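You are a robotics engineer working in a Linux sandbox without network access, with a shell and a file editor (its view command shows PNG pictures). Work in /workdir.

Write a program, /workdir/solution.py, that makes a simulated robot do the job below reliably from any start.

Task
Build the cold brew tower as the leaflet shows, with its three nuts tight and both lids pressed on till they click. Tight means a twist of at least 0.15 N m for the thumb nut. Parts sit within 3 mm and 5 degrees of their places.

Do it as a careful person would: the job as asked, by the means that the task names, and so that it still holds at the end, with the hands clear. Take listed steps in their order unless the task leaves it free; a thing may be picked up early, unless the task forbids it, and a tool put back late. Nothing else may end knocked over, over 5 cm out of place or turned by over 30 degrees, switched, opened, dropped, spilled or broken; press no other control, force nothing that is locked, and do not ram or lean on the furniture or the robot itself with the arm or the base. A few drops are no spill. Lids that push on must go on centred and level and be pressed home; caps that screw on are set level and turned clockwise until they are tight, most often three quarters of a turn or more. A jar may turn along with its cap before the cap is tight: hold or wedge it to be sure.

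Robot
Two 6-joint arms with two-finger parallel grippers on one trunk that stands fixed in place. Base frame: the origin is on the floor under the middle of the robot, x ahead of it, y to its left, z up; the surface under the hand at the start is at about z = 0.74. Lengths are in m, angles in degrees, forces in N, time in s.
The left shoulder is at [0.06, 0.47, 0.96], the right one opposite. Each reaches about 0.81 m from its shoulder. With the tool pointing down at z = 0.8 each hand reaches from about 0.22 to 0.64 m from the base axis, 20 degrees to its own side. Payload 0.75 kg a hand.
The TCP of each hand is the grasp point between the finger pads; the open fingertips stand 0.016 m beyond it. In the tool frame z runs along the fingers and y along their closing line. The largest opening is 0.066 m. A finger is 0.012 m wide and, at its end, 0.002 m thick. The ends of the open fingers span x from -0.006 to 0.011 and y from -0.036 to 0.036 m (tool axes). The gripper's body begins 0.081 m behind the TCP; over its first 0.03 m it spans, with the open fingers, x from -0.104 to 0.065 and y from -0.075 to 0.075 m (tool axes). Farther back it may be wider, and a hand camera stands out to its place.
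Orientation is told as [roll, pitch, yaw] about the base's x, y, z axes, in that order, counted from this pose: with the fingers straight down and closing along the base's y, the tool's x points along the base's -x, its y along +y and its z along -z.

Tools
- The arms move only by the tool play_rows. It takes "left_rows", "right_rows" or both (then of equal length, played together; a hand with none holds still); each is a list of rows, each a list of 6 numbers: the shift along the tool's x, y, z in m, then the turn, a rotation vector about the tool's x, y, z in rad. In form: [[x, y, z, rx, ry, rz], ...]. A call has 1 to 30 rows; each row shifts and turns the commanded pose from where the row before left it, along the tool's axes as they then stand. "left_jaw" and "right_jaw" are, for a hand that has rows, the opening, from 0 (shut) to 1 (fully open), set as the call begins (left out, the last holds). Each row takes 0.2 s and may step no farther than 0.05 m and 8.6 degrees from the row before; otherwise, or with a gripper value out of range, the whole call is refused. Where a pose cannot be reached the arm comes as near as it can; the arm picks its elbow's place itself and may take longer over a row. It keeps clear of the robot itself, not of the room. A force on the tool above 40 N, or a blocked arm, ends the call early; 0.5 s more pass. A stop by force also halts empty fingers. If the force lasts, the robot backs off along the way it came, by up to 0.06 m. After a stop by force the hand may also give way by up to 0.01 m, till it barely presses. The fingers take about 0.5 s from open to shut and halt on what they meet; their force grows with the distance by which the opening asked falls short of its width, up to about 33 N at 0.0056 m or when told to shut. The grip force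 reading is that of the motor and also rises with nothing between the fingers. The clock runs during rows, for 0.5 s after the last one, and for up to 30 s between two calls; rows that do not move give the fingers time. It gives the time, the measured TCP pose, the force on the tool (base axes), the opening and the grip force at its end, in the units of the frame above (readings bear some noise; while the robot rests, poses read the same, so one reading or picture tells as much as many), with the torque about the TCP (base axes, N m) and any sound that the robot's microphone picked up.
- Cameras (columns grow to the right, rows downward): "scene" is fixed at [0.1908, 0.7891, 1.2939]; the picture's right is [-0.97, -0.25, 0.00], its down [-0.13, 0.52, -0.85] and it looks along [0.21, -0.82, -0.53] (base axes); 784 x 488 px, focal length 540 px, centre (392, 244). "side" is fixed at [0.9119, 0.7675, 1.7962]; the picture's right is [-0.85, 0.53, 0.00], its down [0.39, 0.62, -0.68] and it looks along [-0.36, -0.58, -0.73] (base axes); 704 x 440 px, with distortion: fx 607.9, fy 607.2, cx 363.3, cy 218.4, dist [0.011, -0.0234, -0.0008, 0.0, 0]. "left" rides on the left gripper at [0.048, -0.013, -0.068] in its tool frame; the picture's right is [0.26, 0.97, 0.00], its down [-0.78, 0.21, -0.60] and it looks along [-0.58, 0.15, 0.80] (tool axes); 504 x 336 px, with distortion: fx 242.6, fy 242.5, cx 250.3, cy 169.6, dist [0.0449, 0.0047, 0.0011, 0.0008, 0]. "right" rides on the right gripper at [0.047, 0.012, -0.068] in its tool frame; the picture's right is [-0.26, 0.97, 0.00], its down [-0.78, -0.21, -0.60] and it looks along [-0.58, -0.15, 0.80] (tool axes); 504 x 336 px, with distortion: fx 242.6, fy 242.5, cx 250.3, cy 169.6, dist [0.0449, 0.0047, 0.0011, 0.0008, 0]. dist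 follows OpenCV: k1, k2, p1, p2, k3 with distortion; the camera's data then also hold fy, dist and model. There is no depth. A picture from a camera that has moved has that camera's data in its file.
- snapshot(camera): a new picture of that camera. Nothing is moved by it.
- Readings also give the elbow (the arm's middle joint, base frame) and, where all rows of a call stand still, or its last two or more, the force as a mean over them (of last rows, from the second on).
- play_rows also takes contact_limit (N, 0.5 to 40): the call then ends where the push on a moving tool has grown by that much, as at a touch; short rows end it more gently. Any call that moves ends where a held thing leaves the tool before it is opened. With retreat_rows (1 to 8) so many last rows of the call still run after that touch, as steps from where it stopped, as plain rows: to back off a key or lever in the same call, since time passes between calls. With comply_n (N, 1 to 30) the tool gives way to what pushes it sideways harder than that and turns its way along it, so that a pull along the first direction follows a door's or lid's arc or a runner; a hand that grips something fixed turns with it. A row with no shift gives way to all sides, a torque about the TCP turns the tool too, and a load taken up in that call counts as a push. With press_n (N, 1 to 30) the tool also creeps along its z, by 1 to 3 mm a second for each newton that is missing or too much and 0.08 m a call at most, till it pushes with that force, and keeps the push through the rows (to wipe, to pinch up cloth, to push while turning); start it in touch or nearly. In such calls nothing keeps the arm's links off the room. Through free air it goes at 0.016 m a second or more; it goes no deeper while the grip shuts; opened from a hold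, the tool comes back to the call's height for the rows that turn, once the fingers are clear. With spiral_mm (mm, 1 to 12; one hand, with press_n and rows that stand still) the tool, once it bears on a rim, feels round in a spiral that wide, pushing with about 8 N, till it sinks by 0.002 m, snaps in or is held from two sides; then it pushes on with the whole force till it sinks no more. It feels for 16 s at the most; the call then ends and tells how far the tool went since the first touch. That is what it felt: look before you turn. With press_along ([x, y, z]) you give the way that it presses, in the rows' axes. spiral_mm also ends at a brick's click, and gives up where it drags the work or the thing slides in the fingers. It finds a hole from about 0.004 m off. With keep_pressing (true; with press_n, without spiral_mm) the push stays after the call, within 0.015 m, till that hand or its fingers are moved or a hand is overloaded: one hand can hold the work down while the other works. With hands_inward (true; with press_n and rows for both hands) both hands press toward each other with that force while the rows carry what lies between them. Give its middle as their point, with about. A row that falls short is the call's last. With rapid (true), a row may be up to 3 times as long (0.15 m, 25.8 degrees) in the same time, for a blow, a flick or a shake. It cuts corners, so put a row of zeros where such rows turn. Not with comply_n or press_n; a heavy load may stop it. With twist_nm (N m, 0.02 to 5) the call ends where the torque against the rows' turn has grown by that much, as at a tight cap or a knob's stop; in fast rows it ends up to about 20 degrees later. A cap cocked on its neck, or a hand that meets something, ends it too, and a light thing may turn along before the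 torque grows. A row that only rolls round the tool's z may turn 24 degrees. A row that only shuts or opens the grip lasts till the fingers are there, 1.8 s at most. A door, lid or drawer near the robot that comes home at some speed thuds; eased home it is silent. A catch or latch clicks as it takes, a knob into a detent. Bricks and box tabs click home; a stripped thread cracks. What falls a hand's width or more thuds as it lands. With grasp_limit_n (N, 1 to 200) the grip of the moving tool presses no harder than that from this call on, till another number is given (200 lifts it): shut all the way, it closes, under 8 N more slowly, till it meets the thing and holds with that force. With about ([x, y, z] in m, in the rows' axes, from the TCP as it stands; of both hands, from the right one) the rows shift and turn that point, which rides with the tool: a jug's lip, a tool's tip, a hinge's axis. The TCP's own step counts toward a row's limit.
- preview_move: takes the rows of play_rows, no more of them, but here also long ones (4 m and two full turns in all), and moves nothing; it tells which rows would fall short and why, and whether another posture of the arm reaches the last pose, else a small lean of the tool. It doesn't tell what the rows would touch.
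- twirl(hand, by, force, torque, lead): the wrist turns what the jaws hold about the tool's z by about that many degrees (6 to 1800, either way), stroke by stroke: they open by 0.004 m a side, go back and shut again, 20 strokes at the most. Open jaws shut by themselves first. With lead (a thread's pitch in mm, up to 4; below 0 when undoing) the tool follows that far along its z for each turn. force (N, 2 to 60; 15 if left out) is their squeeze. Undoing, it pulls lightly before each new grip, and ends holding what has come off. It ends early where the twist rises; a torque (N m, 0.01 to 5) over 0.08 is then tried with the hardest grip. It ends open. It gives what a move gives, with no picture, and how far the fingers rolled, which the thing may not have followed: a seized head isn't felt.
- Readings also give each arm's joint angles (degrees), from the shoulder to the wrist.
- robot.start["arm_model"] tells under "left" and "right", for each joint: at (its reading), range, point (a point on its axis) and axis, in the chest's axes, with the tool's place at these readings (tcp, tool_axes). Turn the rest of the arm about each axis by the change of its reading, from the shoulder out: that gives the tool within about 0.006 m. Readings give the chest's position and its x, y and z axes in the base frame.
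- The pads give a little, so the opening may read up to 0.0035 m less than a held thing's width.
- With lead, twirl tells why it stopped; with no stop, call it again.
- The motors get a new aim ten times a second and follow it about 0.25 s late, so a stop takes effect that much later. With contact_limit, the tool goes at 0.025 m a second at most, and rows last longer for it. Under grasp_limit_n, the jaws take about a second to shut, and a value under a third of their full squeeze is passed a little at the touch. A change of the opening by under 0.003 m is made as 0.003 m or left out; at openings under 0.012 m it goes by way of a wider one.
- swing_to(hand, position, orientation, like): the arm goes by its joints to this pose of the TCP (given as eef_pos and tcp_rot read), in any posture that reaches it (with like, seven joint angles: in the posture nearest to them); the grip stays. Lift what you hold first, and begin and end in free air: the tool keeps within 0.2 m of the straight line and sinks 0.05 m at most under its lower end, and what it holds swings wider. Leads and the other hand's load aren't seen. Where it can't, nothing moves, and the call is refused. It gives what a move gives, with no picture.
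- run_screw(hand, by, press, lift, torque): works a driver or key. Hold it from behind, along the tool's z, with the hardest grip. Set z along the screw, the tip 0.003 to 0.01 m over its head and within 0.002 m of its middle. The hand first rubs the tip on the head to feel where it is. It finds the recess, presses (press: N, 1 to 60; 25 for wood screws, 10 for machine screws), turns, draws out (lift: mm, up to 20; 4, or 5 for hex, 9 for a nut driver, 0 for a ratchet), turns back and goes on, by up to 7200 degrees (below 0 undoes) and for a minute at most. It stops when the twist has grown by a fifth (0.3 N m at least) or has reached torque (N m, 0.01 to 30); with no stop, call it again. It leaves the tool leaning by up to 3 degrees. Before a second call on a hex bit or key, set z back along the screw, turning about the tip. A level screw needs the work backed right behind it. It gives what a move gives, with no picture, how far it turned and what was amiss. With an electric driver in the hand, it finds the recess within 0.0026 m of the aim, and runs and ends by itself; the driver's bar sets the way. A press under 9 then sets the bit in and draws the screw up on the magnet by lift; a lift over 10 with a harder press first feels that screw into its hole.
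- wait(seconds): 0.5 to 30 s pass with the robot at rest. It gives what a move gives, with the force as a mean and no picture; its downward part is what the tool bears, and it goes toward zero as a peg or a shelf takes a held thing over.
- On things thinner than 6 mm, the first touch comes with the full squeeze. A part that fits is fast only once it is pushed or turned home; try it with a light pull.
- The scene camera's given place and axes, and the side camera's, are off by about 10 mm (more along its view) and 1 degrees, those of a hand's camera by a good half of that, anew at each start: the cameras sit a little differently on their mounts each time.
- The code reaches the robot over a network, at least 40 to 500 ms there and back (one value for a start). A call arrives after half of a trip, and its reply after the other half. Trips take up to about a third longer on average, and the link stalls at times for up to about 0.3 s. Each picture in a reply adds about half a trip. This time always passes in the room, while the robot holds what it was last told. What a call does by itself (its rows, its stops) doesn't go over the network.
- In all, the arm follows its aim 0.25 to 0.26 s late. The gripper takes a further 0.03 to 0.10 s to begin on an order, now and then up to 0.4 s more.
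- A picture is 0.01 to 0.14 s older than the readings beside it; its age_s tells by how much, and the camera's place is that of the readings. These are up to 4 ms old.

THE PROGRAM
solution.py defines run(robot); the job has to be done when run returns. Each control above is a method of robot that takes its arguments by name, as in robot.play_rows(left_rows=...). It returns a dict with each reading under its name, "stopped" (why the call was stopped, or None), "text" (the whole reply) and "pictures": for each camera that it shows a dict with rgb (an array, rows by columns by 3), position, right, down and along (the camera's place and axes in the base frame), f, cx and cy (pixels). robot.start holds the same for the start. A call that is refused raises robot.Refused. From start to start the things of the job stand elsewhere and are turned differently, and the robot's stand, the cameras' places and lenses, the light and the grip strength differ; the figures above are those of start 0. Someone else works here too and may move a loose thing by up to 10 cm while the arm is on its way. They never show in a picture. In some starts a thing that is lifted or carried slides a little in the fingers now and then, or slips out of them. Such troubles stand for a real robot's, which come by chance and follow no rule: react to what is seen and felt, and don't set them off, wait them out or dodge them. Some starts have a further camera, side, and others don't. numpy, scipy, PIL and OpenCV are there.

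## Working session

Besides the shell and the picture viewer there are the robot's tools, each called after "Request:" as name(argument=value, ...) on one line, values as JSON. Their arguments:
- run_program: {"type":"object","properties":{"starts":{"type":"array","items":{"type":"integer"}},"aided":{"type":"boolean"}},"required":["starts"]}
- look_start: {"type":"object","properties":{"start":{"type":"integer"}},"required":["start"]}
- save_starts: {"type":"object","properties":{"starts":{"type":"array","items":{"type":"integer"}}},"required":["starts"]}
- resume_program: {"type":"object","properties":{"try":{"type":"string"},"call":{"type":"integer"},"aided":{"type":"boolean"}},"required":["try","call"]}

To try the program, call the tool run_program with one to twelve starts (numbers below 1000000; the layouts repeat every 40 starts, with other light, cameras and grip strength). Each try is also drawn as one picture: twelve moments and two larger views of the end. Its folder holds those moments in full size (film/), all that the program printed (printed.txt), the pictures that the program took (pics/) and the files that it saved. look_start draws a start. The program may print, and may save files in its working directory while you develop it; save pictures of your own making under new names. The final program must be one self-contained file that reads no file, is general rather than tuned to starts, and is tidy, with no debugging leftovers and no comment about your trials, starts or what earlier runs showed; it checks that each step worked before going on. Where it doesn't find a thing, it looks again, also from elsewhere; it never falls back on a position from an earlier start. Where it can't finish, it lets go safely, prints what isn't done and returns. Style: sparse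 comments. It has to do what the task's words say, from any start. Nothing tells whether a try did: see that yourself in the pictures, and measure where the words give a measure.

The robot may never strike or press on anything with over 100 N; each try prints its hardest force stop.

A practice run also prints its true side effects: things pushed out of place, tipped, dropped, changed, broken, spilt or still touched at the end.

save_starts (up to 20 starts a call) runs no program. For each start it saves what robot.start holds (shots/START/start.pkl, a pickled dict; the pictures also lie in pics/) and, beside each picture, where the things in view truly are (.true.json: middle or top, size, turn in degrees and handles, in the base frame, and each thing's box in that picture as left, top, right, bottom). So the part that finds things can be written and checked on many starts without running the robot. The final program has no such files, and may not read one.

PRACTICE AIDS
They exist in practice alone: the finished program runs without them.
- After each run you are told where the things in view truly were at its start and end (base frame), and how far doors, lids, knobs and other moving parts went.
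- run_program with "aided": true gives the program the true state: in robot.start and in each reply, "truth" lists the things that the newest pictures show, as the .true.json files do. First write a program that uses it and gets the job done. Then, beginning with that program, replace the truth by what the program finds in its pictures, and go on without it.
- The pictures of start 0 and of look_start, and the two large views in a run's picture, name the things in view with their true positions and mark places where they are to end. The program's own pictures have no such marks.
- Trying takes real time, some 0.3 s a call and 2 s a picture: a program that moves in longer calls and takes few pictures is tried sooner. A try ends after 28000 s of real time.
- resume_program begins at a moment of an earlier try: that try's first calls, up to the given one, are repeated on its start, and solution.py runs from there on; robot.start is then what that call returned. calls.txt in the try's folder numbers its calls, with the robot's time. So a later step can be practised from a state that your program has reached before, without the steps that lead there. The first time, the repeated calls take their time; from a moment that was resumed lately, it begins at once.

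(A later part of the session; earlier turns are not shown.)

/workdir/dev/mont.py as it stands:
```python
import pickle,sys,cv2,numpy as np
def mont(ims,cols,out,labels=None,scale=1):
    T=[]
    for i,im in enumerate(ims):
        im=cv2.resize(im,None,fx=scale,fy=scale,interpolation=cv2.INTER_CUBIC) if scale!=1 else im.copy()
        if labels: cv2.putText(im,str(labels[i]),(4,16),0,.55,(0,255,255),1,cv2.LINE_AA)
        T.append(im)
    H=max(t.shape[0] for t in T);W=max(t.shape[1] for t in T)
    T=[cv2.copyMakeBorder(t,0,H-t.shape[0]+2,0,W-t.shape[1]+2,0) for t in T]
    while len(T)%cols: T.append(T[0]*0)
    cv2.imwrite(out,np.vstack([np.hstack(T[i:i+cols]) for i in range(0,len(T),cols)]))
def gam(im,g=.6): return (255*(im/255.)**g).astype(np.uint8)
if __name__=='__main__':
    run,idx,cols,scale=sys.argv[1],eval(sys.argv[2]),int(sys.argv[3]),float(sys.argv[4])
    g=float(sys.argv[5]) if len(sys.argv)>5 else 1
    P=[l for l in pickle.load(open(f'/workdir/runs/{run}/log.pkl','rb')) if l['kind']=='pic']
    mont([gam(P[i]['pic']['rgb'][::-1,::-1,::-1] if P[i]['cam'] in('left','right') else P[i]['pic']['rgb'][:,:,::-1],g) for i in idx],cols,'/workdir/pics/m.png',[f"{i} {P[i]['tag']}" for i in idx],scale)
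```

```bash
cd /workdir; sed -n 1,300p src/k_tower.py
```

```text
# ---------------------------------------------------------------- the tower

Step = collections.namedtuple("Step", "name mate place entry")


def step(name, mate, height, entry, where=(0, 0, 0)):
    """A part's foot ends at a height in its mate's frame; they first meet when it is higher by entry. Both in mm."""
    return Step(name, mate, where + height * MM * UP, entry * MM)


LEAFLET = [step("coaster", "base", 16.3, 4), step("beaker", "coaster", 9.3, 3.7), step("brown lid", "beaker", 52, 8),
           *(step("sleeve", "base", 20, 215, post) for post in POSTS), step("shelf", "base", 115, 120),
           step("cup", "shelf", -12.3, 20.3), step("filter", "cup", 23, 41),
           *(step("sleeve", "base", 123, 112, post) for post in POSTS), step("shelf", "base", 218, 17),
           *(step("nut", "base", 231.5, 3.5, post) for post in POSTS),
           step("tank", "shelf", -8, 16), step("pale lid", "tank", 64, 8), step("needle", "pale lid", -58.3, 74.5)]
IN_TOWER = np.array([2 * MM, 2 * MM, 2 * MM, 2 * DEG, 2 * DEG, DEG])
AS_BUILT = np.array([2 * MM, 2 * MM, MM, 0.15 * DEG, 0.15 * DEG, 1.5 * DEG])
LOOSELY = np.array([MM, MM, 0.5 * MM, 0, 0, 0])
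FINGERTIP = np.array([8.5, 0, 16]) * MM
ROD_TIP = turned([(0, 3, 190, 235)], [(2.3, 235)])
NUT_TRAVEL, OVER_NUT, PITCH, TIGHT = 5.5 * MM, 26 * MM, MM, 0.22
POST_GRIPS = grips(0, 70, 18, 34, 15, range(55, 86, 10)) + grips(0, 190, 18, 34, 15, (70, 80, 90), 0.7)


def touching(arm, tilt, tip):
    """The pose in the tool of a level face that the fingertips touch."""
    return seat_in(arm, Grip(), tilt, tip)


class Builder(Hands):
    """The leaflet's steps."""

    def mate(self, step):
        return [part for part in self.built if part.name == step.mate][-1]

    def target(self, step):
        return self.mate(step).pose @ frame(None, step.place)

    def whole(self):
        base = self.built[0]
        solid = [part.shape.at(carry(inverse(base.seat), part.place)) for part in self.built[1:] if not part.shape.glass]
        return Thing("tower", base.seat, sum(solid, base.shape), self.built)

    def entrance(self, step):
        """A stand-in for what a part meets as it goes in."""
        mate = self.mate(step)
        if step.mate != "base" or step.name == "coaster":
            return Thing(mate.name, mate.seat, covers=[mate])
        tips = [ROD_TIP.at(post) for post in POSTS if step.name == "shelf" or norm((post - step.place)[:2]) < MM]
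        return Thing("rods", mate.seat, sum(tips[1:], tips[0]), [mate])

    def refit_tower(self, views, scale=1):
        """Moves all that is built onto the first arm's views, and each view onto it; tells whether they show it."""
        for view in views:
            view.locate()
        whole, things = self.whole(), self.known()
        others = [view for view in views if view.arm is not views[0].arm]
        undo = remember([*self.built, *views])
        was = whole.seat  #D
        tower = Play(whole, AS_BUILT * [scale, scale, 1, 1, 1, scale], [whole, *self.built])
        plays = [tower, Play(whole, BETWEEN_ARMS, others), *(Play(whole, PER_VIEW, [view]) for view in views)]
        for play, own in zip(plays, ([view for view in views if view not in others], others, *([view] for view in views))):
            seek([play], [whole], own, things)
        found, sought = refine(plays, [whole], views, things)
        say('tower', round(share_of(found, sought), 2), (found / np.maximum(sought, 1))[0], sought[0], (whole.place - was[:3, 3]) * 1000, np.degrees(to_rotvec(whole.seat[:3, :3] @ was[:3, :3].T)), round(np.degrees(lean(whole.seat)), 2), 'arms', plays[1].used[:3] * 2.5); keep('tower', views, [whole], self)  #D
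        if found.sum() < 0.45 * sought.sum():
            undo()
        return found.sum() > 0.45 * sought.sum() - 15

    def confirm_tower(self, views):
        if not (self.refit_tower(views) or self.refit_tower(views, 3)):
            raise Trouble("the tower isn't where it was")

    def find_tower(self):
        base = self.built[0]
        if len(self.built) == 1:
            return self.inspect(base)
        views = []
        for arm in self.arms:
            self.park(arm.partner)
            views += self.watch(arm, base, 1, (45, 60))
        if not any([self.refit_tower(views, scale) for scale in (6, 2, 1)]):
            raise Trouble("the tower isn't where it was")

    def way_to_post(self, arm, grip, poses, post):
        """The mark and the tool's poses of the best way to hold a post while the base goes through some poses."""
        base, start, spaces, options = self.built[0], self.built[0].seat, [], []
        for base.seat in (poses[0], poses[-1]):
            spaces.append(self.space(arm, width=grip.opening, other=len(poses) == 1))
        base.seat = start
        for tilt, swing in itertools.product(grip.tilts, range(-80, 81, 10)):
            places = carry(poses, post[None])[:, 0]
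            tools = frame(turn(2, bearing(places[0] - SHOULDER[arm.hand]) + swing * DEG), places) @ inverse(seat_in(arm, grip, tilt))
            before = tools[0] @ frame(None, -0.04 * UP)
            path = trace(arm.hand, [before, *tools])
            if path is not None:
                ends = (way_down(space, tool, 0.0).mark for space, tool in zip([spaces[0], *spaces], [before, *tools[[0, -1]]]))
                options.append((min(comfort(path), *ends) - abs(swing) / 400, tools))
        return max(options, key=lambda option: option[0], default=(0, None))

    def hold_post(self, arm, grip, tool):
        base = self.built[0]
        tool = inverse(base.seat) @ tool
        arm.jaws(grip.opening)
        self.travel(arm, joints(arm.hand, base.seat @ tool @ frame(None, -0.04 * UP)))
        self.confirm_tower([arm.look()])
        arm.way_out = -0.05 * UP
        arm.line(base.seat @ tool, 0.05)
        arm.settle(base.seat @ tool, 1.2 * MM, 2)
        arm.jaws(0, grip.force)
        say('post', arm.hand, arm.width * 1000)  #D
        if abs(arm.width - grip.width) > 4 * MM:
            raise Trouble("the post wasn't caught")

    def leave_post(self, arm, grip):
        arm.jaws(grip.opening)
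        self.back_out(arm)

    def stand(self):
        """Slides the base to where both arms reach over it, with a rod towards each shoulder."""
        base = self.built[0]
        for _ in range(5):
            self.inspect(base)
            spots = [spot for spot in self.free_spots(0.088, self.built)
                     if self.room_at(np.linspace(base.place, spot, 12)[2:], self.built).min() > 0.08] + [base.place]
            spot = min(spots, key=lambda spot: np.abs(spot[:2] - [0.335, -0.02]).sum())
            yaw = wrap(bearing(base.seat[:, 0]), 120 * DEG)
            base.seat = frame(turn(2, yaw), base.place)
            say('stand', base.place * 1000, round(np.degrees(yaw), 1), 'to', spot * 1000)  #D
            if norm((spot - base.place)[:2]) < 0.012 and abs(yaw) < 8 * DEG:
                return
            self.slide(frame(None, [*spot[:2], base.place[2]]))
        raise Trouble("the base doesn't go where it is wanted")

    def slide(self, target):
        """Draws the base along by a rod in each hand, or with one hand if the other can't reach."""
        base, grip = self.built[0], grips(0, 58, 6, 26, 200, range(45, 76, 10))[0]
        poses = np.concatenate([[base.seat], blend(base.seat, target, 24)])
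        plans = {arm: self.way_to_post(arm, grip, poses, post) for arm, post in zip(self.arms, POSTS[1:])}
        say('slide', [round(p[0], 2) for p in plans.values()])  #D
        plans = {arm: tools for arm, (mark, tools) in plans.items() if mark > 0.25}
        if not plans:
            raise Trouble("the base is out of reach")
        for arm, tools in plans.items():
            self.hold_post(arm, grip, base.seat @ inverse(poses[0]) @ tools[0])
        next(iter(plans)).send(*(arm.orders(trace(arm.hand, tools[1:], arm.q)) for arm, tools in plans.items()))
        base.seat = target
        for arm in plans:
            self.leave_post(arm, grip)

    def vantage(self, arm, step, shun):
        """Two postures from which the other arm best sees how this arm's load lies against the tower."""
        load, things = arm.load, self.known()
        near = abs(self.astray_by(load, step)[1] - step.entry) < 0.025
        parts, size = (load, self.entrance(step) if near else self.whole()), 5 + (load.name == "shelf")

        def gain(view):
            plays = [Play(load, np.repeat([3 * MM, 3 * DEG], 3)), Play(load, BETWEEN_ARMS, [view])]
            slopes = np.vstack([edge_points(part, view, things)[3] @ np.hstack([play.effect(part, view) for play in plays])
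                                for part in parts])
            both = 0.2 * slopes.T @ slopes + np.diag(np.repeat([0, 1], 6))
            return (both[:6, :6] - both[:6, 6:] @ np.linalg.solve(both[6:, 6:], both[6:, :6]))[:size, :size]

        arm.partner.open_wide()
        return self.viewpoints(arm.partner, load.place - 0.03 * UP * (not near), 2, (50, 65, 78, 90),
                               (0.15, 0.19, 0.24, 0.3), gain, shun)

    def gauge(self, arm, step, postures=()):
        """Measures the load against the tower, from other postures if need be; gives those that served."""
        shun = []
        for _ in range(3):
            postures = postures or self.vantage(arm, step, shun)
            others = self.views_from(arm.partner, postures)
            if self.relate(arm, step, arm.look(), others):
                return postures
            shun, postures = shun + postures, []
        raise Trouble(f"the {arm.load.name} and the tower can't be made out")

    def relate(self, arm, step, own, others):
        """Puts the tower where this arm's load would meet it, by views of both; tells whether they show them."""
        load, views, things = arm.load, [own, *others], self.known()
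        plays = self.regard(arm, own, others)
        whole, entrance, undo = self.whole(), self.entrance(step), remember(self.built)
        was, foot = whole.seat, load.seat  #D
        tower, local = Play(whole, AS_BUILT * [1.3, 1.3, 2, 1, 1, 1], [whole, entrance, *self.built]), Play(entrance, LOOSELY)
        seek([tower], [whole], others or views, things)
        for play in plays[2:]:
            seek([play], [load, whole], play.members, things, [0.6])
        seek([local], [entrance], views, things, [0.7])
        found, sought = refine([*plays, tower, local], [load, entrance, whole], views, things, [1, 1, 0.3])
        say('gauge', *(f'{f.sum():.0f}/{s.sum():.0f}' for f, s in zip(found, sought)), (found[2] / np.maximum(sought[2], 1)), 'tower', (whole.place - was[:3, 3]) * 1000, np.degrees(to_rotvec(whole.seat[:3, :3] @ was[:3, :3].T)), 'local', local.used[:3], 'foot', (inverse(foot) @ load.seat)[:3, 3] * 1000); keep('gauge', views, [load, self.mate(step)], self)  #D
        if not plays or share_of(found[2], sought[2]) < 0.4:
            undo()
            return False
        miss = entrance.place - self.mate(step).place
        for part in self.built:
            part.seat = shifted(part.seat, miss)
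        return True

    def astray_by(self, part, step):
        """How far a part is beside and above its place, and how much it leans."""
        off = inverse(self.target(step)) @ part.pose
        return norm(off[:2, 3]), off[2, 3], lean(off)

    def snapped(self):
        return any("snap" in arm.heard for arm in self.arms)

    def bring(self, arm, step):
        """Holds the load just over where it enters its mate."""
        load = arm.load
        for _ in range(3):
            way = self.way_in(arm, self.target(step))
            say('bring', round(way.mark, 2), None if way.path is None else np.degrees(way.path[[0, -1]]).round().tolist())  #D
            if way.mark < 0.08:
                break
            self.travel(arm, way.path[0])
            arm.ahead, planned = way.path, way.mark
            if self.astray_by(load, step)[1] > step.entry + 0.035:
                self.gauge(arm, step)
            else:
                self.regard(arm, arm.look())
            way = self.way_in(arm, self.target(step), way.tool)
            if way.mark > max(0.05, min(0.5 * planned, 0.25)):
                arm.line(shifted(way.tool, max(self.astray_by(load, step)[1], step.entry + 0.012) * UP))
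                arm.line(shifted(way.tool, (step.entry + 0.012) * UP))
                return
        raise Awkward(f"no way to bring the {load.name} in")

    def insert(self, arm, step):
        """Feels the held part into its mate; whenever it stands on the rim, it is measured afresh and aimed a little aside."""
        load, watcher, postures = arm.load, arm.partner, []
        depth, inside = max(step.entry - 0.007, -1.5 * MM), max(step.entry - 4 * MM, step.entry / 2)
        self.bring(arm, step)
        for attempt in range(16):
            postures = self.gauge(arm, step, postures if attempt % 3 else [])
            way = self.way_in(arm, self.target(step), arm.pose)
            say('off', (load.place - self.target(step)[:3, 3]) * 1000, round(np.degrees(apart(arm.pose, way.tool)[1]), 1), round(way.mark, 2))  #D
            if way.mark < 0.02 or apart(arm.pose, way.tool)[1] > 8 * DEG:
                self.get_clear(arm)
                self.bring(arm, step)
                postures = []
                continue
            tool = shifted(way.tool, np.clip(0.25 * (attempt - 2), 0, 1.2) * MM * heading(2.4 * attempt))
            if apart(arm.pose, tool)[1] > 2 * DEG:
                arm.line(shifted(tool, (step.entry + 0.008) * UP), 0.04)
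            arm.settle(shifted(tool, (step.entry + 0.004) * UP), 0.5 * MM, 6, load.seat[:3, 3])
            was = load.place - self.target(step)[:3, 3]  #D
            arm.line(shifted(tool, depth * UP), 0.025)
            say('probed', was * 1000, (load.place - self.target(step)[:3, 3] - step.entry * UP) * 1000, arm.force)  #D
            if self.astray_by(load, step)[1] < inside + 2 * MM:
                self.gauge(arm, step, sorted(postures, key=lambda q: np.abs(q - watcher.q).max()))
            beside, above, slant = self.astray_by(load, step)
            say('in?', np.array([beside * 1000, (above - step.entry) * 1000, np.degrees(slant)]))  #D
            if beside < 4 * MM and above + min(load.shape.radius, 0.055) * max(slant - DEG, 0) < inside or self.snapped():
                return
            arm.line(shifted(tool, (step.entry + 0.01) * UP), 0.04)
        raise Awkward(f"the {step.name} doesn't go in")

    def lower(self, arm, step):
        """Lowers the load in stages, and eases it where it sticks."""
        load = arm.load
        for _ in range(4):
            goal = aligned(arm.pose, load, self.target(step))
            for height in spaced(max(self.astray_by(load, step)[1], -MM), -1.5 * MM, 0.04)[1:]:
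                arm.line(shifted(goal, height * UP), 0.04)
                say('lower', round(height * 1000), (load.place - self.target(step)[:3, 3] - height * UP) * 1000, arm.force)  #D
                if self.astray_by(load, step)[1] > height + 7 * MM:
                    break
            if self.astray_by(load, step)[1] < 6 * MM or self.snapped():
                return
            arm.line(shifted(arm.pose, 3 * MM * UP), 0.025)
            self.gauge(arm, step)
        raise Trouble(f"the {step.name} sticks on its way down")

    def hangs(self, part, step, views):
        """Looks for a part all along its way in; tells whether it is there."""
        guesses = []
        for height in spaced(0.006, step.entry + 0.006, 0.009):
            part.seat = shifted(self.target(step), height * UP)
            guesses.append((likeness(part, views, self.things, IN_TOWER * [1, 1, 2, 1.5, 1.5, 1]), part.seat))
        score, seat = max(guesses, key=lambda guess: guess[0])
        part.seat = seat if score > 0.7 else self.target(step)
        say('hangs', round(score, 2), (seat[:3, 3] - self.target(step)[:3, 3]) * 1000, np.degrees(lean(seat)))  #D
        return score > 0.7

    def sits(self, arm, part, step, play=3 * MM):
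        """Looks whether a part that was let go is in its place."""
        slants, views = (20, 40, 55) if part.name == "filter" else (45, 60, 75), []
        part.seat, part.astray = self.target(step), False
        for watcher, count in ((arm.partner, 1), (arm, 1), (arm, 2)):
            views += self.watch(watcher, part, count, slants)
            if watcher is arm:
                self.confirm_tower(views)
                part.seat = self.target(step)
                score = likeness(part, views, self.things, IN_TOWER)
                beside, above, slant = self.astray_by(part, step)
                off = inverse(self.target(step)) @ part.pose; say('CHECK', part.name, round(score, 2), off[:3, 3] * 1000, np.degrees(off[:2, 2])); keep('check', views, [part, self.mate(step)], self)  #D
```

```bash
cd /workdir; sed -n 301,600p src/k_tower.py; cat dev/harness.py
```

```text
                if score > 0.55 and beside < (3.3 if step.name == "coaster" else 4.5) * MM and above < play and slant < 3 * DEG:
                    shift = (part.place - self.target(step)[:3, 3]) * [1, 1, 0]
                    part.seat = shifted(self.target(step), shift * min(1, 1.5 * MM / (beside + 1e-9)))
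                    return True
        if self.snapped():
            part.seat = self.target(step)
            return True
        part.astray = score < 0.55 and not self.hangs(part, step, views)
        return False

    def placed(self, step):
        """The part of a step, if it already sits in its place."""
        for part in self.loose(step.name):
            if not part.holder and self.astray_by(part, step)[0] < 0.012 and self.sits(self.nearest_arm(part.place), part, step):
                return part

    def add(self, step):
        part = self.placed(step)
        if not part:
            arm = self.fetch(step.name, self.target(step))
            part = arm.load
            self.insert(arm, step)
            self.lower(arm, step)
            self.let_go(arm, self.start_thread(arm, part) if step.name == "nut" else ())
            if not self.sits(arm, part, step):
                raise Trouble(f"the {part.name} isn't in its place")
        self.built.append(part)

    def pushes(self, step):
        """The ways to push the coaster home between two rods: mark, arm, direction from the base, first and last pose."""
        base = self.built[0]
        for arm, tilt, gap in itertools.product(self.arms, np.radians([45, 52]), np.radians([60, 180, 300])):
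            seat = touching(arm, tilt, np.array([-2, 0, 16]) * MM) @ frame(None, [0.025, 0, -0.014])
            end = frame(turn(2, gap + np.pi), step.place) @ inverse(seat)
            start, space = shifted(end, 0.063 * heading(gap)), self.space(arm, self.loose("coaster"), width=0.016, other=False)
            mark = min(way_down(space, base.pose @ end, 0).mark, way_down(space, base.pose @ start, 0.07).mark)
            yield mark, arm, heading(gap), start, end

    def push(self, arm, start, end):
        base = self.built[0]
        self.park(arm.partner)
        arm.jaws(0.016)
        self.travel(arm, joints(arm.hand, shifted(base.pose @ start, 0.05 * UP)))
        self.confirm_tower([arm.look()])
        arm.line(base.pose @ start)
        arm.settle(base.pose @ start, 0.8 * MM, 3)
        arm.way_out = (inverse(end) @ start)[:3, 3]
        arm.line(base.pose @ end, 0.025)
        self.back_out(arm)
        arm.line(shifted(arm.pose, 0.05 * UP))

    def lay_coaster(self, step):
        """The open hand doesn't pass between the rods, so the coaster is set on the plate and pushed into its recess."""
        if not any(part.holder or self.in_tower(part.place) for part in self.loose("coaster")):
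            self.stand()
        for part in self.loose("coaster"):
            if part.astray:
                self.search(part)
        coaster = next((part for part in self.loose("coaster") if not part.holder and self.in_tower(part.place)), None)
        if not coaster:
            side = max(self.pushes(step), key=lambda push: push[0] + 0.3 * (push[1] is self.right))[2]
            beside = Step("coaster", "base", 0.048 * side + 0.02 * UP, 0)
            arm = self.fetch("coaster", self.target(beside))
            coaster = arm.load
            self.bring(arm, beside)
            self.gauge(arm, beside)
            tool = aligned(arm.pose, coaster, self.target(beside))
            arm.settle(shifted(tool, 0.005 * UP), MM, 3, PAD)
            arm.line(tool, 0.025)
            self.let_go(arm)
        off = carry(inverse(self.target(step)), coaster.place)
        _, arm, _, start, end = max(self.pushes(step), key=lambda push: (
            round(push[2] @ off, 6), push[0] + 0.3 * (push[1] is self.right and push[0] > 0.25)))
        self.push(arm, start, end)
        if not self.sits(arm, coaster, step):
            raise Trouble("the coaster isn't in its place")
        self.built.append(coaster)

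    def press(self, step):
        """Presses a lid home with the fingertips, harder and harder till it snaps."""
        lid, ways = self.built[-1], []
        top = frame(None, lid.shape.height * UP)
        for arm, tilt in itertools.product(self.arms, np.radians([0, 9, 11, 13, 20, 30, 45, 60])):
            space = self.space(arm, [lid], width=0.022, other=False)
            way = best_way(space, lid.pose @ top, touching(arm, tilt, FINGERTIP), self.rise_over((lid.pose @ top)[:3, 3]))
            ways.append((min(way.mark, 0.5) + 0.5 * np.cos(tilt) + 0.05 * way.mark, way, arm))
        _, way, arm = max(ways, key=lambda entry: entry[0])
        say('press', arm.hand, round(way.mark, 2), round(np.degrees(np.arccos(-way.tool[2, 2]))))  #D
        if way.mark < 0.05:
            raise Trouble(f"no way to press the {lid.name}")
        tool = inverse(lid.pose) @ way.tool
        self.park(arm.partner)
        arm.jaws(0.022)
        self.travel(arm, way.path[0])
        self.confirm_tower([arm.look()])
        tool = lid.pose @ tool
        arm.line(shifted(tool, (arm.pose[2, 3] - tool[2, 3]) * UP))
        arm.line(shifted(tool, 0.008 * UP))
        arm.settle(shifted(tool, 0.005 * UP), 0.8 * MM, 4)
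        for force in range(3, 37, 3):
            arm.bear(shifted(tool, -MM * UP), FINGERTIP + arm.fingers, force)
            say('force', force, (carry(arm.pose, FINGERTIP) - carry(tool, FINGERTIP)) * 1000, arm.force, arm.heard)  #D
            if self.snapped() or norm(arm.force) > 34:
                break
        arm.line(shifted(tool, 0.01 * UP), 0.03)
        self.get_clear(arm)

    def close(self, step):
        self.add(step)
        try:
            if not self.snapped():
                self.press(step)
        finally:
            lid = self.built.pop()
        if not self.snapped():
            raise Trouble(f"the {lid.name} doesn't snap on")
        self.built.append(lid)

    def swing_round(self, arm, tool, axis, way, space, most):
        """The joints' path as far as the tool can go round an upright axis, one way or the other."""
        path, back = [joints(arm.hand, tool, arm.q if arm.load else None)], shifted(tool, -axis)
        while path[0] is not None and 5 * len(path) <= most:
            q = joints(arm.hand, shifted(frame(turn(2, way * 5 * DEG * len(path))) @ back, axis), path[-1])
            if q is None or comfort(q[None]) < 0.4 or len(path) % 3 == 0 and space.clearance(q) < 0.008:
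                break
            path.append(q)
        return path

    def start_thread(self, arm, nut):
        """Turns a nut that was just set on; gives the way back."""
        space = self.space(arm, self.built, load=False)
        tool = shifted(aligned(arm.pose, nut, frame(None, nut.place)), -1.5 * MM * UP)
        path = self.swing_round(arm, tool, nut.place, -1, space, 45)
        say('start thread', 5 * len(path) - 5)  #D
        arm.follow(path, 0.12)
        return path[::-1]

    def stroke_for(self, arm, nut):
        """The worth of an arm's best stroke on a nut, and its tool's poses, as seen from the nut."""
        options, space = [(0, None)], self.space(arm, self.built, width=0.04, other=False)
        for tilt in np.radians([0, 4, 8, 12, 16, 22, 30, 40]):
            tool = frame(turn(2, bearing(nut.place - SHOULDER[arm.hand]))) @ inverse(seat_in(arm, GRIPS["nut"][0], tilt))
            back, on = (5 * len(self.swing_round(arm, shifted(tool, nut.place), nut.place, way, space, 105)) - 10 for way in (1, -1))
            angles = np.radians(np.arange(back, -on - 1, -5))
            stroke = frame(turn(2, angles), np.outer(angles - back * DEG, UP) * PITCH / (2 * np.pi)) @ tool
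            if min(back, on) >= 0 and len(stroke) >= 8 and way_down(space, shifted(stroke[len(stroke) // 2], nut.place), OVER_NUT).mark > 0.15:
                options.append(((back + on) / (1 + 2 * tilt), stroke))
        return max(options, key=lambda option: option[0])

    def plan_screwing(self, nut):
        """The arm that turns a nut and its stroke, and the grip and pose with which the other holds another post."""
        base, plans = self.built[0], []
        posts = [post for post in POSTS if norm((carry(base.seat, post) - nut.place)[:2]) > 0.02]
        for arm in self.arms:
            worth, stroke = self.stroke_for(arm, nut)
            arm.ahead = trace(arm.hand, shifted(stroke[::3], nut.place)) if worth else []
            for grip, post in itertools.product(POST_GRIPS, posts) if worth else ():
                mark, tools = self.way_to_post(arm.partner, grip, base.seat[None], post)
                if mark > 0.12:
                    plans.append((worth * min(0.3 + mark, 1) * grip.worth, arm, stroke, grip, tools[0]))
                    say('  hold', arm.hand, round(worth), 5 * len(stroke), round(grip.height, 2), round(mark, 2)) if not REC else 0  #D
            arm.ahead = []
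        if not plans:
            raise Trouble("no way to turn the nut and hold the tower")
        return max(plans, key=lambda plan: plan[0])[1:]

    def twist(self, arm, nut, stroke):
        """One stroke with the hardest grip; tells whether it was ended by the nut's resistance."""
        arm.settle(shifted(stroke[0], nut.place), 1.2 * MM, 1, PAD)
        arm.jaws(0)
        if abs(arm.width - GRIPS["nut"][0].width) > 4 * MM:
            raise Trouble("the nut wasn't caught")
        stopped = False
        try:
            arm.follow(trace(arm.hand, shifted(stroke, nut.place - 0.5 * MM * UP), arm.q), rest=0, twist_nm=TIGHT)
        except Halted as halt:
            stopped = "torque" in str(halt)
            if "force" in str(halt) and not stopped:
                raise
        say('turn', round(np.degrees(apart(arm.pose, stroke[0])[1])), 'of', 5 * len(stroke) - 5, stopped, 'h', round((nut.place[2] - self.built[0].place[2]) * 1000, 1), 'tz', round(-arm.torque @ arm.pose[:3, 2], 3), round(arm.width * 1000, 1), arm.force, arm.heard)  #D
        arm.jaws(0.04)
        return stopped

    def keep_track(self, nut, view, slack):
        """Measures a nut on its rod; the tower is taken to have moved only as far as the slack doesn't explain."""
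        was = nut.seat
        if fit(nut, [view], self.things, np.repeat([2 * MM, 0], 3))[0] < 0.4:
            nut.seat = was
            raise Trouble("the nut can't be made out")
        aside = (nut.place - was[:3, 3]) * [1, 1, 0]
        say('nut seen', aside * 1000)  #D
        nut.seat = shifted(nut.seat, -aside)
        for part in self.built:
            part.seat = shifted(part.seat, aside * max(0, 1 - slack / (norm(aside) + 1e-9)))

    def screw(self, step):
        """Turns a nut down in strokes, while the other hand holds a post, till it resists twice running."""
        nut, stops = self.built[-1], 0
        for arm in self.arms:
            self.park(arm)
        arm, stroke, grip, hold = self.plan_screwing(nut)
        helper, middle = arm.partner, len(stroke) // 2

        def swing_to(index):
            here = np.argmin([apart(arm.pose, pose)[1] for pose in stroke])
            arm.follow(trace(arm.hand, shifted(stroke[spaced(here, index, 1).round().astype(int)], nut.place), arm.q))

        say('screw', arm.hand, round(np.degrees(np.arccos(-stroke[0][2, 2]))), 5 * len(stroke), 'hold', grip.height)  #D
        self.hold_post(helper, grip, hold)
        arm.jaws(0.04)
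        self.travel(arm, joints(arm.hand, shifted(stroke[middle], nut.place + OVER_NUT * UP)))
        self.keep_track(nut, arm.look(), 0.0)
        arm.line(shifted(stroke[middle], nut.place), 0.04)
        for _ in range(2 + 9 * 72 // len(stroke)):
            swing_to(0)
            self.keep_track(nut, arm.look(), 2 * MM)
            stops = (stops + 1) * self.twist(arm, nut, stroke)
            if stops == 2:
                break
        swing_to(middle)
        self.get_clear(arm)
        self.leave_post(helper, grip)
        self.find_tower()
        if not self.sits(arm, nut, step._replace(place=step.place - NUT_TRAVEL * UP), 2 * MM) or stops < 2:
            raise Trouble("the nut doesn't get tight")

    def recover(self, keep=False):
        """Frees the hands, and empties them unless they may keep what they hold."""
        self.unseen = []
        for arm in self.arms:
            if not arm.load and arm.width < 0.03:
                arm.jaws(arm.width + 0.016)
            self.get_clear(arm)
        for arm in self.arms:
            if not arm.load:
                self.park(arm)
        for arm in self.arms:
            if arm.load and not keep:
                self.set_down(arm, [arm.load.home] * (arm.load.home is not None) + self.places_for(arm.load))

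    def persist(self, action, *arguments):
        """Does something, and after a mishap sets things right and does it again."""
        trouble = None
        for attempt in range(8):
            try:
                if attempt:
                    self.recover(attempt % 3 and not isinstance(trouble, Awkward))
                    if self.built:
                        self.find_tower()
                return action(*arguments)
            except Exception as error:
                say('TROUBLE', repr(error) if isinstance(error, Trouble) else _tb.format_exc())  #D
                trouble = error
        raise Trouble(trouble)

    def carry_out(self, step):
        for arm in self.arms:
            arm.heard = ""
        self.persist({"coaster": self.lay_coaster, "brown lid": self.close, "pale lid": self.close}.get(step.name, self.add), step)
        if step.name == "nut":
            self.persist(self.screw, step)

    def finish(self):
        for _ in range(3):
            try:
                self.recover()
                for arm in self.arms:
                    self.park(arm)
                return
            except Exception as error:
                print(f"While clearing the hands: {error}")


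def run(robot):
    builder, steps = Builder(robot), list(LEAFLET)
    try:
        builder.wake()
        builder.persist(builder.calibrate)
        builder.persist(builder.prepare)
        while steps:
            checkpoint(builder, str(len(LEAFLET) - len(steps))); say('=====', steps[0].name)  #D
            builder.carry_out(steps[0])
            steps.pop(0)
        print("The tower is built.")
    except Exception as error:
        print(f"Stopped: {error}. Not done: {', '.join(step.name for step in steps)}.")
    builder.finish()


# ================================================================ DEV HARNESS (not in the final program)
import sys as _sys, types as _types, pickle as _pickle, time as _time, traceback as _tb, os as _os
np.set_printoptions(precision=2, suppress=True, linewidth=200)
_mod = _sys.modules.setdefault('sol', _types.ModuleType('sol'))
def _register():
    for _k, _v in list(globals().items()):
        if isinstance(_v, type) and _v.__module__ in (globals().get('__name__'), 'builtins', 'sol') and _k[0] != '_' and _v.__name__ == _k:
            try: _v.__module__ = 'sol'; setattr(_mod, _k, _v)
            except TypeError: pass
class Rec:
    def __init__(s, robot):
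        s.r = robot; s.start = robot.start; s.Refused = getattr(robot, 'Refused', Exception); s.n = 0; s.log = []; s.t = robot.start.get('time', 0); s.truth = robot.start.get('truth')
    def __getattr__(s, name):
        if name.startswith('__'): raise AttributeError(name)
        f = getattr(s.r, name)
        def call(**kw):
            s.n += 1
            try: o = f(**kw)
            except Exception as e:
                say('REFUSED', name, repr(e)[:300]); raise
            s.t = o.get('time', s.t)
            if 'truth' in o: s.truth = o['truth']
            s.log.append((s.n, name, kw, {k: v for k, v in o.items() if k not in ('pictures', 'text')}))
            odd = {k: v for k, v in o.items() if v is not None and name != 'snapshot' and k not in ('text', 'time', 'pictures', 'truth', 'taken', 'taken ', 'chest position', 'chest axes', 'stops so far', 'truth') and not k.startswith(('left_', 'right_')) and 'joints allow' not in k}
            if odd: say('ODD', name, str(odd)[:260])
            return o
        return call
    def __reduce__(s): return (type(None), ())
MAX_TROUBLE, MAX_REAL, T0 = 6, 9000, _time.time()
REC = None; LINES = []; KEEP = []
def say(*a):
    LINES.append(f"[{REC.n if REC else 0} {REC.t if REC else 0:.0f} {_time.time() - T0:.0f}] " + ' '.join(str(x) for x in a))
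    if REC and a and str(a[0]) == 'TROUBLE' and sum(' TROUBLE ' in l for l in LINES) > MAX_TROUBLE or REC and _time.time() - T0 > MAX_REAL and str(a[0]) != 'real' and not str(a[0]).startswith('Traceback'): raise KeyboardInterrupt('dev cap')
    if not REC: print(LINES[-1])
    elif len(LINES) % 10 == 0: open('say.txt', 'w').write('\n'.join(LINES) + '\n')
def save(name, obj):
    _register(); _pickle.dump(obj, open(name + '.pkl', 'wb'))
def harnessed(fn):
    def run(robot):
        global REC
        REC = Rec(robot); t = _time.time()
        try: fn(REC)
        except BaseException: say(_tb.format_exc()); print(_tb.format_exc()[-300:])
        finally:
            say('real', round(_time.time() - t), 'cpu', round(_time.process_time()))
            open('say.txt', 'w').write('\n'.join(LINES) + '\n'); save('calls', REC.log); save('keep', KEEP); print(LINES[-1])
    return run
def keep(tag, views, things, b):
    if not things or not views: return
    KEEP.append((len(LINES), tag, [(v.arm.hand, _png(v), v.pose, v.tools, v.widths) for v in views],
                 [(t.name, t.seat, t.holder and t.holder.hand, t.shape if t.name == 'tower' else None) for t in things],
                 [(t.name, t.seat, t.holder and t.holder.hand) for t in b.things if t not in things], REC and REC.truth))
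def restore(robot, path, n=0):
    _register()
    b = _pickle.load(open(path, 'rb')); robot.n = getattr(b, 'call_no', n)
    for a in b.arms: a.robot = robot; a.__dict__.setdefault('way_out', None); a.__dict__.setdefault('snags', [])
    for t in b.things: t.shape = SHAPES[t.name]; t.__dict__.setdefault('covers', set()); t.__dict__.setdefault('home', None)
    return b
def checkpoint(b, name):
    b.call_no = REC.n; say('CHECKPOINT', name); save('cp_' + name, b)
    open('say.txt', 'w').write('\n'.join(LINES) + '\n')
def dump_stock(b, views, spots):
    for v in views: v.__dict__.pop('tones', None)
    if b.built: save(f'stock{REC.n}', (b, views, spots, REC.truth))
def start_no(): return int(_os.getcwd().split('start')[-1])
def _png(v):
    if not hasattr(v, 'png'): v.png = cv2.imencode('.jpg', v.rgb, [cv2.IMWRITE_JPEG_QUALITY, 97, cv2.IMWRITE_JPEG_SAMPLING_FACTOR, cv2.IMWRITE_JPEG_SAMPLING_FACTOR_444])[1]
    return v.png
```

```bash
cd /workdir; for s in 63 64 65 66 67 68 69 70 71 72 73 74; do echo "== $s"; grep -E "\] (stand|slide|post) " runs/027_start$s/say.txt | cut -c1-140; done; cat dev/pl.py; cat dev/lib.py; cat dev/ed.py
```

```text
== 63
[99 196 293] stand [426.39 -19.25 740.2 ] 52.8 to [335.   -20.   740.43]
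[99 196 294] slide [np.float64(1.18), np.float64(1.14)]
[106 210 304] post left 5.6
[113 222 316] post right 5.6
[128 255 347] stand [338.95 -21.39 741.03] 3.8 to [335.   -20.   740.43]
== 64
[101 210 289] stand [481.09  25.38 740.84] 27.8 to [335.   -20.   739.77]
[101 210 291] slide [np.float64(1.16), np.float64(1.13)]
[110 228 305] post left 5.5
[117 241 318] post right 5.6
[134 281 360] stand [336.21 -19.2  740.94] 3.5 to [335.   -20.   739.77]
== 65
[121 261 345] stand [506.54  29.43 736.58] 28.7 to [360.   -20.   735.41]
[121 261 346] slide [np.float64(1.17), np.float64(1.18)]
[130 280 358] post left 5.8
[137 292 370] post right 5.8
[174 377 437] stand [332.2  -19.06 736.66] -30.2 to [332.2  -19.06 736.66]
[174 377 439] slide [np.float64(1.18), np.float64(1.13)]
[181 392 447] post left 5.8
[189 409 464] post right 5.4
[204 442 492] stand [330.94 -20.23 738.74] -14.2 to [330.94 -20.23 738.74]
[204 442 493] slide [np.float64(1.18), np.float64(1.17)]
[211 457 501] post left 5.4
[219 473 516] post right 5.4
[235 508 543] stand [330.38 -20.31 739.47] -11.8 to [330.38 -20.31 739.47]
[235 508 543] slide [np.float64(1.18), np.float64(1.17)]
[242 522 552] post left 5.8
[250 538 568] post right 5.4
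[266 574 597] stand [328.24 -20.77 737.71] -9.5 to [328.24 -20.77 737.71]
[266 574 598] slide [np.float64(1.18), np.float64(1.17)]
[273 588 607] post left 5.8
[280 601 621] post right 5.8
[306 657 666] stand [327.03 -21.81 736.46] -9.0 to [327.03 -21.81 736.46]
[306 657 667] slide [np.float64(1.18), np.float64(1.17)]
[314 674 679] post left 5.8
[322 686 693] post right 5.8
[338 722 723] stand [327.06 -22.09 735.81] -9.5 to [327.06 -22.09 735.81]
[338 722 724] slide [np.float64(1.18), np.float64(1.17)]
[345 736 732] post left 5.8
[352 749 747] post right 5.8
[367 784 778] stand [328.94 -22.03 736.85] -9.3 to [328.94 -22.03 736.85]
[367 784 778] slide [np.float64(1.18), np.float64(1.17)]
[374 798 788] post left 5.8
[382 814 807] post right 5.8
[397 847 836] stand [329.08 -22.11 739.35] -9.6 to [329.08 -22.11 739.35]
[397 847 837] slide [np.float64(1.18), np.float64(1.17)]
[404 862 846] post left 5.8
[412 878 869] post right 5.8
[428 914 898] stand [327.03 -22.3  736.61] -8.3 to [327.03 -22.3  736.61]
[428 914 898] slide [np.float64(1.18), np.float64(1.17)]
[435 928 908] post left 5.8
[443 942 925] post right 5.8
[469 999 977] stand [327.97 -22.71 739.65] -8.6 to [327.97 -22.71 739.65]
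[469 999 978] slide [np.float64(1.18), np.float64(1.17)]
[476 1013 987] post left 5.8
[481 1023 998] post right 5.8
[496 1057 1027] stand [327.94 -22.67 739.72] -8.4 to [327.94 -22.67 739.72]
[496 1057 1028] slide [np.float64(1.18), np.float64(1.17)]
[503 1072 1038] post left 5.8
[511 1087 1054] post right 5.8
[528 1129 1087] stand [327.02 -22.23 737.85] -8.4 to [327.02 -22.23 737.85]
[528 1129 1088] slide [np.float64(1.18), np.float64(1.17)]
[535 1143 1098] post left 5.8
[544 1158 1114] post right 5.8
[560 1194 1143] stand [325.47 -23.35 736.28] -7.6 to [325.47 -23.35 736.28]
== 66
[99 202 270] stand [ 472.28 -114.99  741.18] -3.0 to [360.   -75.   740.65]
[99 202 273] slide [np.float64(1.19), np.float64(1.24)]
[106 217 283] post left 5.4
[113 229 299] post right 5.6
[129 265 332] stand [360.83 -76.75 741.48] -2.6 to [360.   -75.   740.65]
== 67
[168 381 468] stand [439.19 -17.32 739.52] 22.2 to [335.   -20.   737.75]
[168 381 469] slide [np.float64(1.17), np.float64(1.13)]
[176 395 477] post left 5.8999999999999995
[184 410 492] post right 5.5
[200 448 520] stand [337.23 -21.78 740.19] 1.2 to [335.   -20.   737.75]
== 68
[101 207 282] stand [464.91 -57.71 741.33] 54.3 to [335.   -20.   741.57]
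[101 207 284] slide [np.float64(1.18), np.float64(1.12)]
[110 225 299] post left 5.7
[119 238 314] post right 5.7
[135 274 350] stand [336.08 -22.81 740.74] -0.2 to [335.   -20.   741.57]
== 69
[122 278 354] stand [488.48  13.42 740.22] 10.3 to [335.   -20.   739.58]
[122 278 354] slide [np.float64(1.13), np.float64(1.13)]
[131 296 366] post left 5.6
[140 313 382] post right 5.6
[157 357 419] stand [339.09 -21.4  739.03] -1.1 to [335.   -20.   739.58]
== 70
[120 258 337] stand [486.35 -15.31 745.58] 17.7 to [370.   -20.   747.59]
[120 258 338] slide [np.float64(1.25), np.float64(1.24)]
[127 273 346] post left 5.8
[134 285 359] post right 5.4
[150 323 392] stand [371.28 -20.37 744.6 ] 1.6 to [370.   -20.   747.59]
== 71
[121 276 357] stand [441.85  34.36 738.26] 28.5 to [335.  -15.  738.3]
[121 276 358] slide [np.float64(1.17), np.float64(1.15)]
[129 294 370] post left 5.8
[136 308 384] post right 5.8
[152 344 416] stand [335.48 -17.54 740.4 ] 1.0 to [335.48 -17.54 740.4 ]
== 72
[98 204 286] stand [514.08 -32.54 740.74] 43.3 to [335.   -20.   740.74]
[98 204 286] slide [np.float64(1.13), np.float64(1.11)]
[106 220 299] post left 5.5
[116 237 317] post right 5.5
[132 272 348] stand [337.73 -21.98 739.66] 1.4 to [335.   -20.   740.74]
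== 73
[98 188 290] stand [509.59 -21.5  737.81] 29.9 to [335.   -20.   737.18]
[98 188 291] slide [np.float64(1.14), np.float64(1.1)]
[107 204 303] post left 5.5
[114 215 315] post right 5.5
[130 248 348] stand [341.43 -21.57 738.8 ] 1.1 to [335.   -20.   737.18]
== 74
[99 193 282] stand [558.89  36.89 738.84] -36.5 to [360.     0.   742.96]
[99 193 282] slide [np.float64(1.12), np.float64(1.16)]
[107 208 293] post left 5.4
[114 220 307] post right 5.4
[131 256 337] stand [362.9    0.15 739.68] -4.3 to [360.     0.   742.96]
# pl.py part steps: marks per grip family and tilt over the stored layouts
from lib import *
def layouts():
    return sorted(glob.glob('/workdir/runs/02[147]_start*/cp_0.pkl'),key=lambda f:int(f.split('start')[-1].split('/')[0])%40)
def prepared(f,n,yaw=0):
    b=restore(types.SimpleNamespace(),f); base=b.built[0]
    for t in b.things: t.astray=False
    for a in b.arms: a.reading=PARKED[a.hand]-a.offset
    spots = [spot for spot in b.free_spots(0.088, b.built) if b.room_at(np.linspace(base.place, spot, 12)[2:], b.built).min() > 0.08] + [base.place]
    spot = min(spots, key=lambda spot: np.abs(spot[:2] - [0.335, -0.02]).sum()); base.seat=frame(turn(2,yaw*DEG),spot)
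    for st in LEAFLET[:n]:
        t=min(b.loose(st.name),key=lambda t:norm(t.place-spot));t.seat=b.target(st);b.built.append(t)
    return b
if __name__=='__main__':
    n=int(sys.argv[1]); name=LEAFLET[n].name; G=eval(sys.argv[2]) if len(sys.argv)>2 else None
    for f in layouts():
        s=int(f.split('start')[-1].split('/')[0]); b=prepared(f,n); tg=b.target(LEAFLET[n]); out=[]
        t=min(b.loose(name),key=lambda t:norm(t.place-tg[:3,3]))
        for g in G or [GRIPS[name]]:
            GRIPS[name]=g; m,grip,way,arm=b.best_plan(t,tg)
            out.append(f'{arm.hand[0]} {m:.2f} t{np.degrees(np.arccos(-way.tool[2,2])):2.0f} h{grip.height*1000:.0f}' if grip else '      -       ')
        print(f'{s%40:2d}',(b.built[0].place[:2]*1000).round(),(t.place[:2]*1000).round(),' | '.join(out),flush=True)
import glob,sys,types,pickle,json,time
_m=sys.modules.setdefault('sol',types.ModuleType('sol'))
for _f in sorted(glob.glob('/workdir/src/*.py'))+['/workdir/dev/harness.py']: exec(compile(open(_f).read(),_f,'exec'),_m.__dict__)
globals().update({k:v for k,v in _m.__dict__.items() if not k.startswith('__')})
sol=_m;_m._register()
sys.path.insert(0,'/workdir/dev')
from mont import mont,gam
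def rundir(n): return glob.glob(f'/workdir/runs/{int(n):03d}_*')[0]
def ld(n,name): return pickle.load(open(f'{rundir(n)}/{name}.pkl','rb'))
def upright(v,g=.7): return gam(np.ascontiguousarray(v.rgb[::-1,::-1,::-1]),g)
def ld(n,name,s=None): return pickle.load(open(glob.glob(f'/workdir/runs/{int(n):03d}_start{"*" if s is None else s}')[0]+f'/{name}.pkl','rb'))
def overlay(v,things,around=None,size=320,zoom=None,others=None,g=1):
    c=around if around is not None else things[0];T=c.seen_in(v);px=v.project(carry(T,c.shape.skin));px=np.clip(px,0,[503,335]);lo,hi=px.min(0),px.max(0)
    S=max(hi-lo)*1.15+10 if zoom is None else zoom;k=size/S;o=(lo+hi)/2-S/2
    im=cv2.warpAffine(np.clip(v.tones,0,255).astype(np.uint8)[...,::-1],np.array([[k,0,-o[0]*k],[0,k,-o[1]*k]]),(size,size),flags=cv2.INTER_CUBIC)
    for t,col in zip(things,itertools.cycle([(0,255,0),(255,0,255),(0,255,255)])):
        P,_=outline(t,v,others or things)
        for p in (v.project(carry(t.seen_in(v),P))-o)*k: cv2.circle(im,(int(p[0]*8),int(p[1]*8)),6,col,-1,cv2.LINE_AA,3)
    return np.ascontiguousarray(im[::-1,::-1])
def sub(p,*pairs):
    if isinstance(pairs[0],str): pairs=list(zip(pairs[::2],pairs[1::2]))
    p='/workdir/src/'+p;s=open(p).read()
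    for a,b in pairs:
        assert s.count(a)==1,(s.count(a),a)
        s=s.replace(a,b)
    open(p,'w').write(s)
def between(p,a,b,new):
    p='/workdir/src/'+p;s=open(p).read();i=s.index(a);j=s.index(b,i) if b else len(s)
    open(p,'w').write(s[:i]+new+s[j:])
```

```bash
cd /workdir; for f in $(grep -l DROPPED runs/02[1-7]_start*/say.txt); do echo "== $f"; grep -n -B7 DROPPED $f | cut -c1-230; done
```

```text
== runs/024_start56/say.txt
132-[465 893 941] tower 0.84 774 [-0.02 -0.02  0.07] [0.   0.01 0.02] 0.48 [('l', np.float64(0.0)), ('r', np.float64(0.3))]
133-[465 893 942] tower 0.84 772 [-0.    0.    0.01] [0. 0. 0.] 0.49 [('l', np.float64(0.0)), ('r', np.float64(0.0))]
134-[469 903 948] inspect brown lid 0.93 [ 3.14  0.83 -0.05] [ 422.96 -341.21  744.69]
135-[469 903 952] plan brown lid right 0.58 (0.0155, 9, array([ 21.,  24., 119.,   1.,  27.,  -3.]))
136-[473 914 958] last look 0.98 150 0.9 [-0.61 -0.94  0.32]
137-[478 920 963] grip 17.8 [ 1.84 -0.96  4.55]
138-[479 922 965] ODD play_rows {'stopped': 'stopped in row 4 (right hand): the held thing left the tool; the commanded pose is now the measured one', 'stopped in row 4 (right hand)': 'the held thing left the tool; the commanded p
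139:[479 922 965] DROPPED brown lid [ 422.7  -343.26  769.21] 0.0 stopped in row 4 (right hand): the held thing left the tool; the commanded pose is now the measured one
--
321-[883 1638 1732] in? [  2.06 -19.83   4.29]
322-[890 1648 1757] in hand 1 0.74 68 pad [ 0.29  0.46 -2.09] foot [ 1.02 -0.48 -4.96] [ 1.99 -4.39 -3.  ] 50.0
323-[890 1648 1758] tower 0.65 94 [3.24 0.91 0.15] [-0.02  0.06 -0.44] 0.22 [('r', np.float64(1.0)), ('r', np.float64(2.9))]
324-[890 1648 1758] mate 0.76 78 [ 0.01 -0.13  0.03]
325-[890 1648 1758] against 0.45 152 [ 0.18 -0.76  0.33] [-0.84  0.53  1.25]
326-[890 1648 1758] off [ -1.09  -4.62 114.17] 4.9 1.25
327-[891 1651 1763] ODD play_rows {'stopped': 'stopped in row 5 (left hand): the held thing left the tool; the commanded pose is now the measured one', 'stopped in row 5 (left hand)': 'the held thing left the tool; the commanded p
328:[891 1651 1763] DROPPED shelf [338.07 -13.48 984.63] 0.0 stopped in row 5 (left hand): the held thing left the tool; the commanded pose is now the measured one
== runs/024_start59/say.txt
298-[749 1585 1663] tower 0.71 759 [ 0.07 -0.03 -0.11] [-0.   -0.02  0.  ] 0.48 [('l', np.float64(0.6)), ('r', np.float64(0.8))]
299-[749 1585 1664] tower 0.72 762 [ 0.02 -0.01 -0.01] [-0.01 -0.01  0.  ] 0.48 [('l', np.float64(0.5)), ('r', np.float64(0.5))]
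300-[754 1600 1674] inspect shelf 0.84 [ 1.53 -2.14 -0.81] [462.23  70.22 744.89]
301-[754 1600 1678] plan shelf left 0.84 (0.042, 50, array([-34.,  46.,  97.,  66., -23., -46.]))
302-[759 1614 1686] last look 0.62 103 0.81 [0.02 0.04 0.09]
303-[766 1623 1693] grip 50.7 [-0.59 -0.66  0.89]
304-[767 1626 1696] ODD play_rows {'stopped': 'stopped in row 8 (left hand): the held thing left the tool; the commanded pose is now the measured one', 'stopped in row 8 (left hand)': 'the held thing left the tool; the commanded p
305:[767 1626 1696] DROPPED shelf [460.95  71.63 806.6 ] 0.0 stopped in row 8 (left hand): the held thing left the tool; the commanded pose is now the measured one
== runs/024_start61/say.txt
173-[477 1069 1065] CHECKPOINT 6
174-[477 1069 1065] ===== shelf
175-[484 1091 1081] inspect shelf 1.02 [-0.03 -0.15 -0.77] [349.13 163.45 756.9 ]
176-[484 1091 1084] plan shelf left 1.28 (0.042, 60, array([-23.,  51.,  90., -63.,  73., 140.]))
177-[490 1108 1094] last look 0.6 100 0.9 [-0.04 -0.03  0.22]
178-[497 1118 1106] grip 52.0 [ 1.85 -1.78  4.33]
179-[498 1121 1110] ODD play_rows {'stopped': 'stopped in row 5 (left hand): the held thing left the tool; the commanded pose is now the measured one', 'stopped in row 5 (left hand)': 'the held thing left the tool; the commanded p
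180:[498 1121 1110] DROPPED shelf [348.56 162.73 799.05] 0.0 stopped in row 5 (left hand): the held thing left the tool; the commanded pose is now the measured one
--
184-[508 1146 1127] tower 0.85 940 [ 0.   -0.01 -0.  ] [-0. -0.  0.] 0.15 [('l', np.float64(0.1)), ('r', np.float64(0.1))]
185-[523 1174 1149] stock 0.16 doubt ['shelf'] wanted ['shelf'] found [('shelf', [342.0, 164.0, 756.0])]
186-[527 1185 1159] inspect shelf 1.1 [-0.29 -0.01  0.83] [341.7  164.33 757.11]
187-[527 1185 1162] plan shelf left 1.28 (0.042, 60, array([-23.,  51.,  91., -63.,  73., 141.]))
188-[531 1196 1169] last look 0.58 99 1.0 [0.06 0.03 0.04]
189-[536 1204 1180] grip 52.0 [ 1.55 -1.81  4.27]
190-[537 1208 1184] ODD play_rows {'stopped': 'stopped in row 10 (left hand): the held thing left the tool; the commanded pose is now the measured one', 'stopped in row 10 (left hand)': 'the held thing left the tool; the commanded
191:[537 1208 1184] DROPPED shelf [340.72 163.93 825.66] 0.0 stopped in row 10 (left hand): the held thing left the tool; the commanded pose is now the measured one
--
197-[566 1272 1238] inspect shelf 0.98 [-0.44 -0.33  0.51] [333.63 161.44 757.07]
198-[566 1272 1242] plan shelf left 1.27 (0.042, 60, array([-23.,  48.,  98., -68.,  68., 143.]))
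199-[570 1283 1248] last look 0.54 91 0.9 [ 0.16 -0.02  0.1 ]
200-[576 1292 1260] grip 52.4 [ 1.13 -1.73  4.17]
201-[578 1295 1264] in hand 1 0.6 21 pad [ 2.96  0.74 -0.26] foot [ 3.69  1.41 -0.1 ] [1.26 0.03 0.47] 52.0
202-[578 1295 1264] bring 1.28 [[-77.0, 28.0, 81.0, 66.0, 63.0, -96.0], [-77.0, 40.0, 87.0, 77.0, 56.0, -117.0]]
203-[579 1303 1272] ODD play_rows {'stopped': 'stopped in row 27 (left hand): the held thing left the tool; the commanded pose is now the measured one', 'heard': 'thud', 'stopped in row 27 (left hand)': 'the held thing left the to
204:[579 1303 1272] DROPPED shelf [ 312.89   43.63 1263.58] 0.0 stopped in row 27 (left hand): the held thing left the tool; the commanded pose is now the measured one
== runs/027_start66/say.txt
185-[547 1114 1253] last look 0.61 88.0 1.12 [ 0.01 -0.02  0.01]
186-[550 1119 1255] reach [1.12 0.44 0.31] [-3.5  2.6  2.6]
187-[551 1120 1256] reach [-0.35 -0.6  -0.1 ] [-3.5  3.   1.8]
188-[552 1121 1258] grip 51.9 [-0.14 -1.1   0.1 ]
189-[554 1124 1262] in hand 1 [0.93] 0.95 [88.] pad [-0.48  0.43 -1.08] foot [-0.65  0.27 -1.51] [ 0.58 -0.63 -0.2 ] 51.9 arms [0. 0. 0.]
190-[554 1124 1262] bring 1.06 [[-51.0, 38.0, 52.0, -38.0, 79.0, 78.0], [-51.0, 44.0, 67.0, -43.0, 63.0, 92.0]]
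191-[555 1127 1265] ODD play_rows {'stopped': 'stopped in row 8 (left hand): the held thing left the tool; the commanded pose is now the measured one', 'stopped in row 8 (left hand)': 'the held thing left the tool; the commanded p
192:[555 1127 1265] DROPPED shelf [ 330.38   55.35 1050.07] 0.0 stopped in row 8 (left hand): the held thing left the tool; the commanded pose is now the measured one
== runs/027_start68/say.txt
305-[864 1726 2050] plan shelf left 1.35 (-0.042, 5, array([ -20.,   24.,  120.,    5.,   40., -144.]))
306-[869 1741 2059] last look 0.8 128.0 1.04 [-0.99 -0.08  0.11]
307-[872 1745 2062] reach [1.58 0.11 0.24] [-5.2  1.5  0.9]
308-[873 1746 2062] reach [1.4  0.11 0.15] [ 3.4 -1.1 -2.4]
309-[874 1748 2063] reach [-0.23 -0.65 -0.89] [ 3.3 -2.1 -3.8]
310-[875 1749 2064] grip 51.0 [-1.45  0.14 -0.7 ]
311-[876 1752 2066] ODD play_rows {'stopped': 'stopped in row 7 (left hand): the held thing left the tool; the commanded pose is now the measured one', 'stopped in row 7 (left hand)': 'the held thing left the tool; the commanded p
312:[876 1752 2066] DROPPED shelf [341.99 340.41 816.27] 0.0 stopped in row 7 (left hand): the held thing left the tool; the commanded pose is now the measured one
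```

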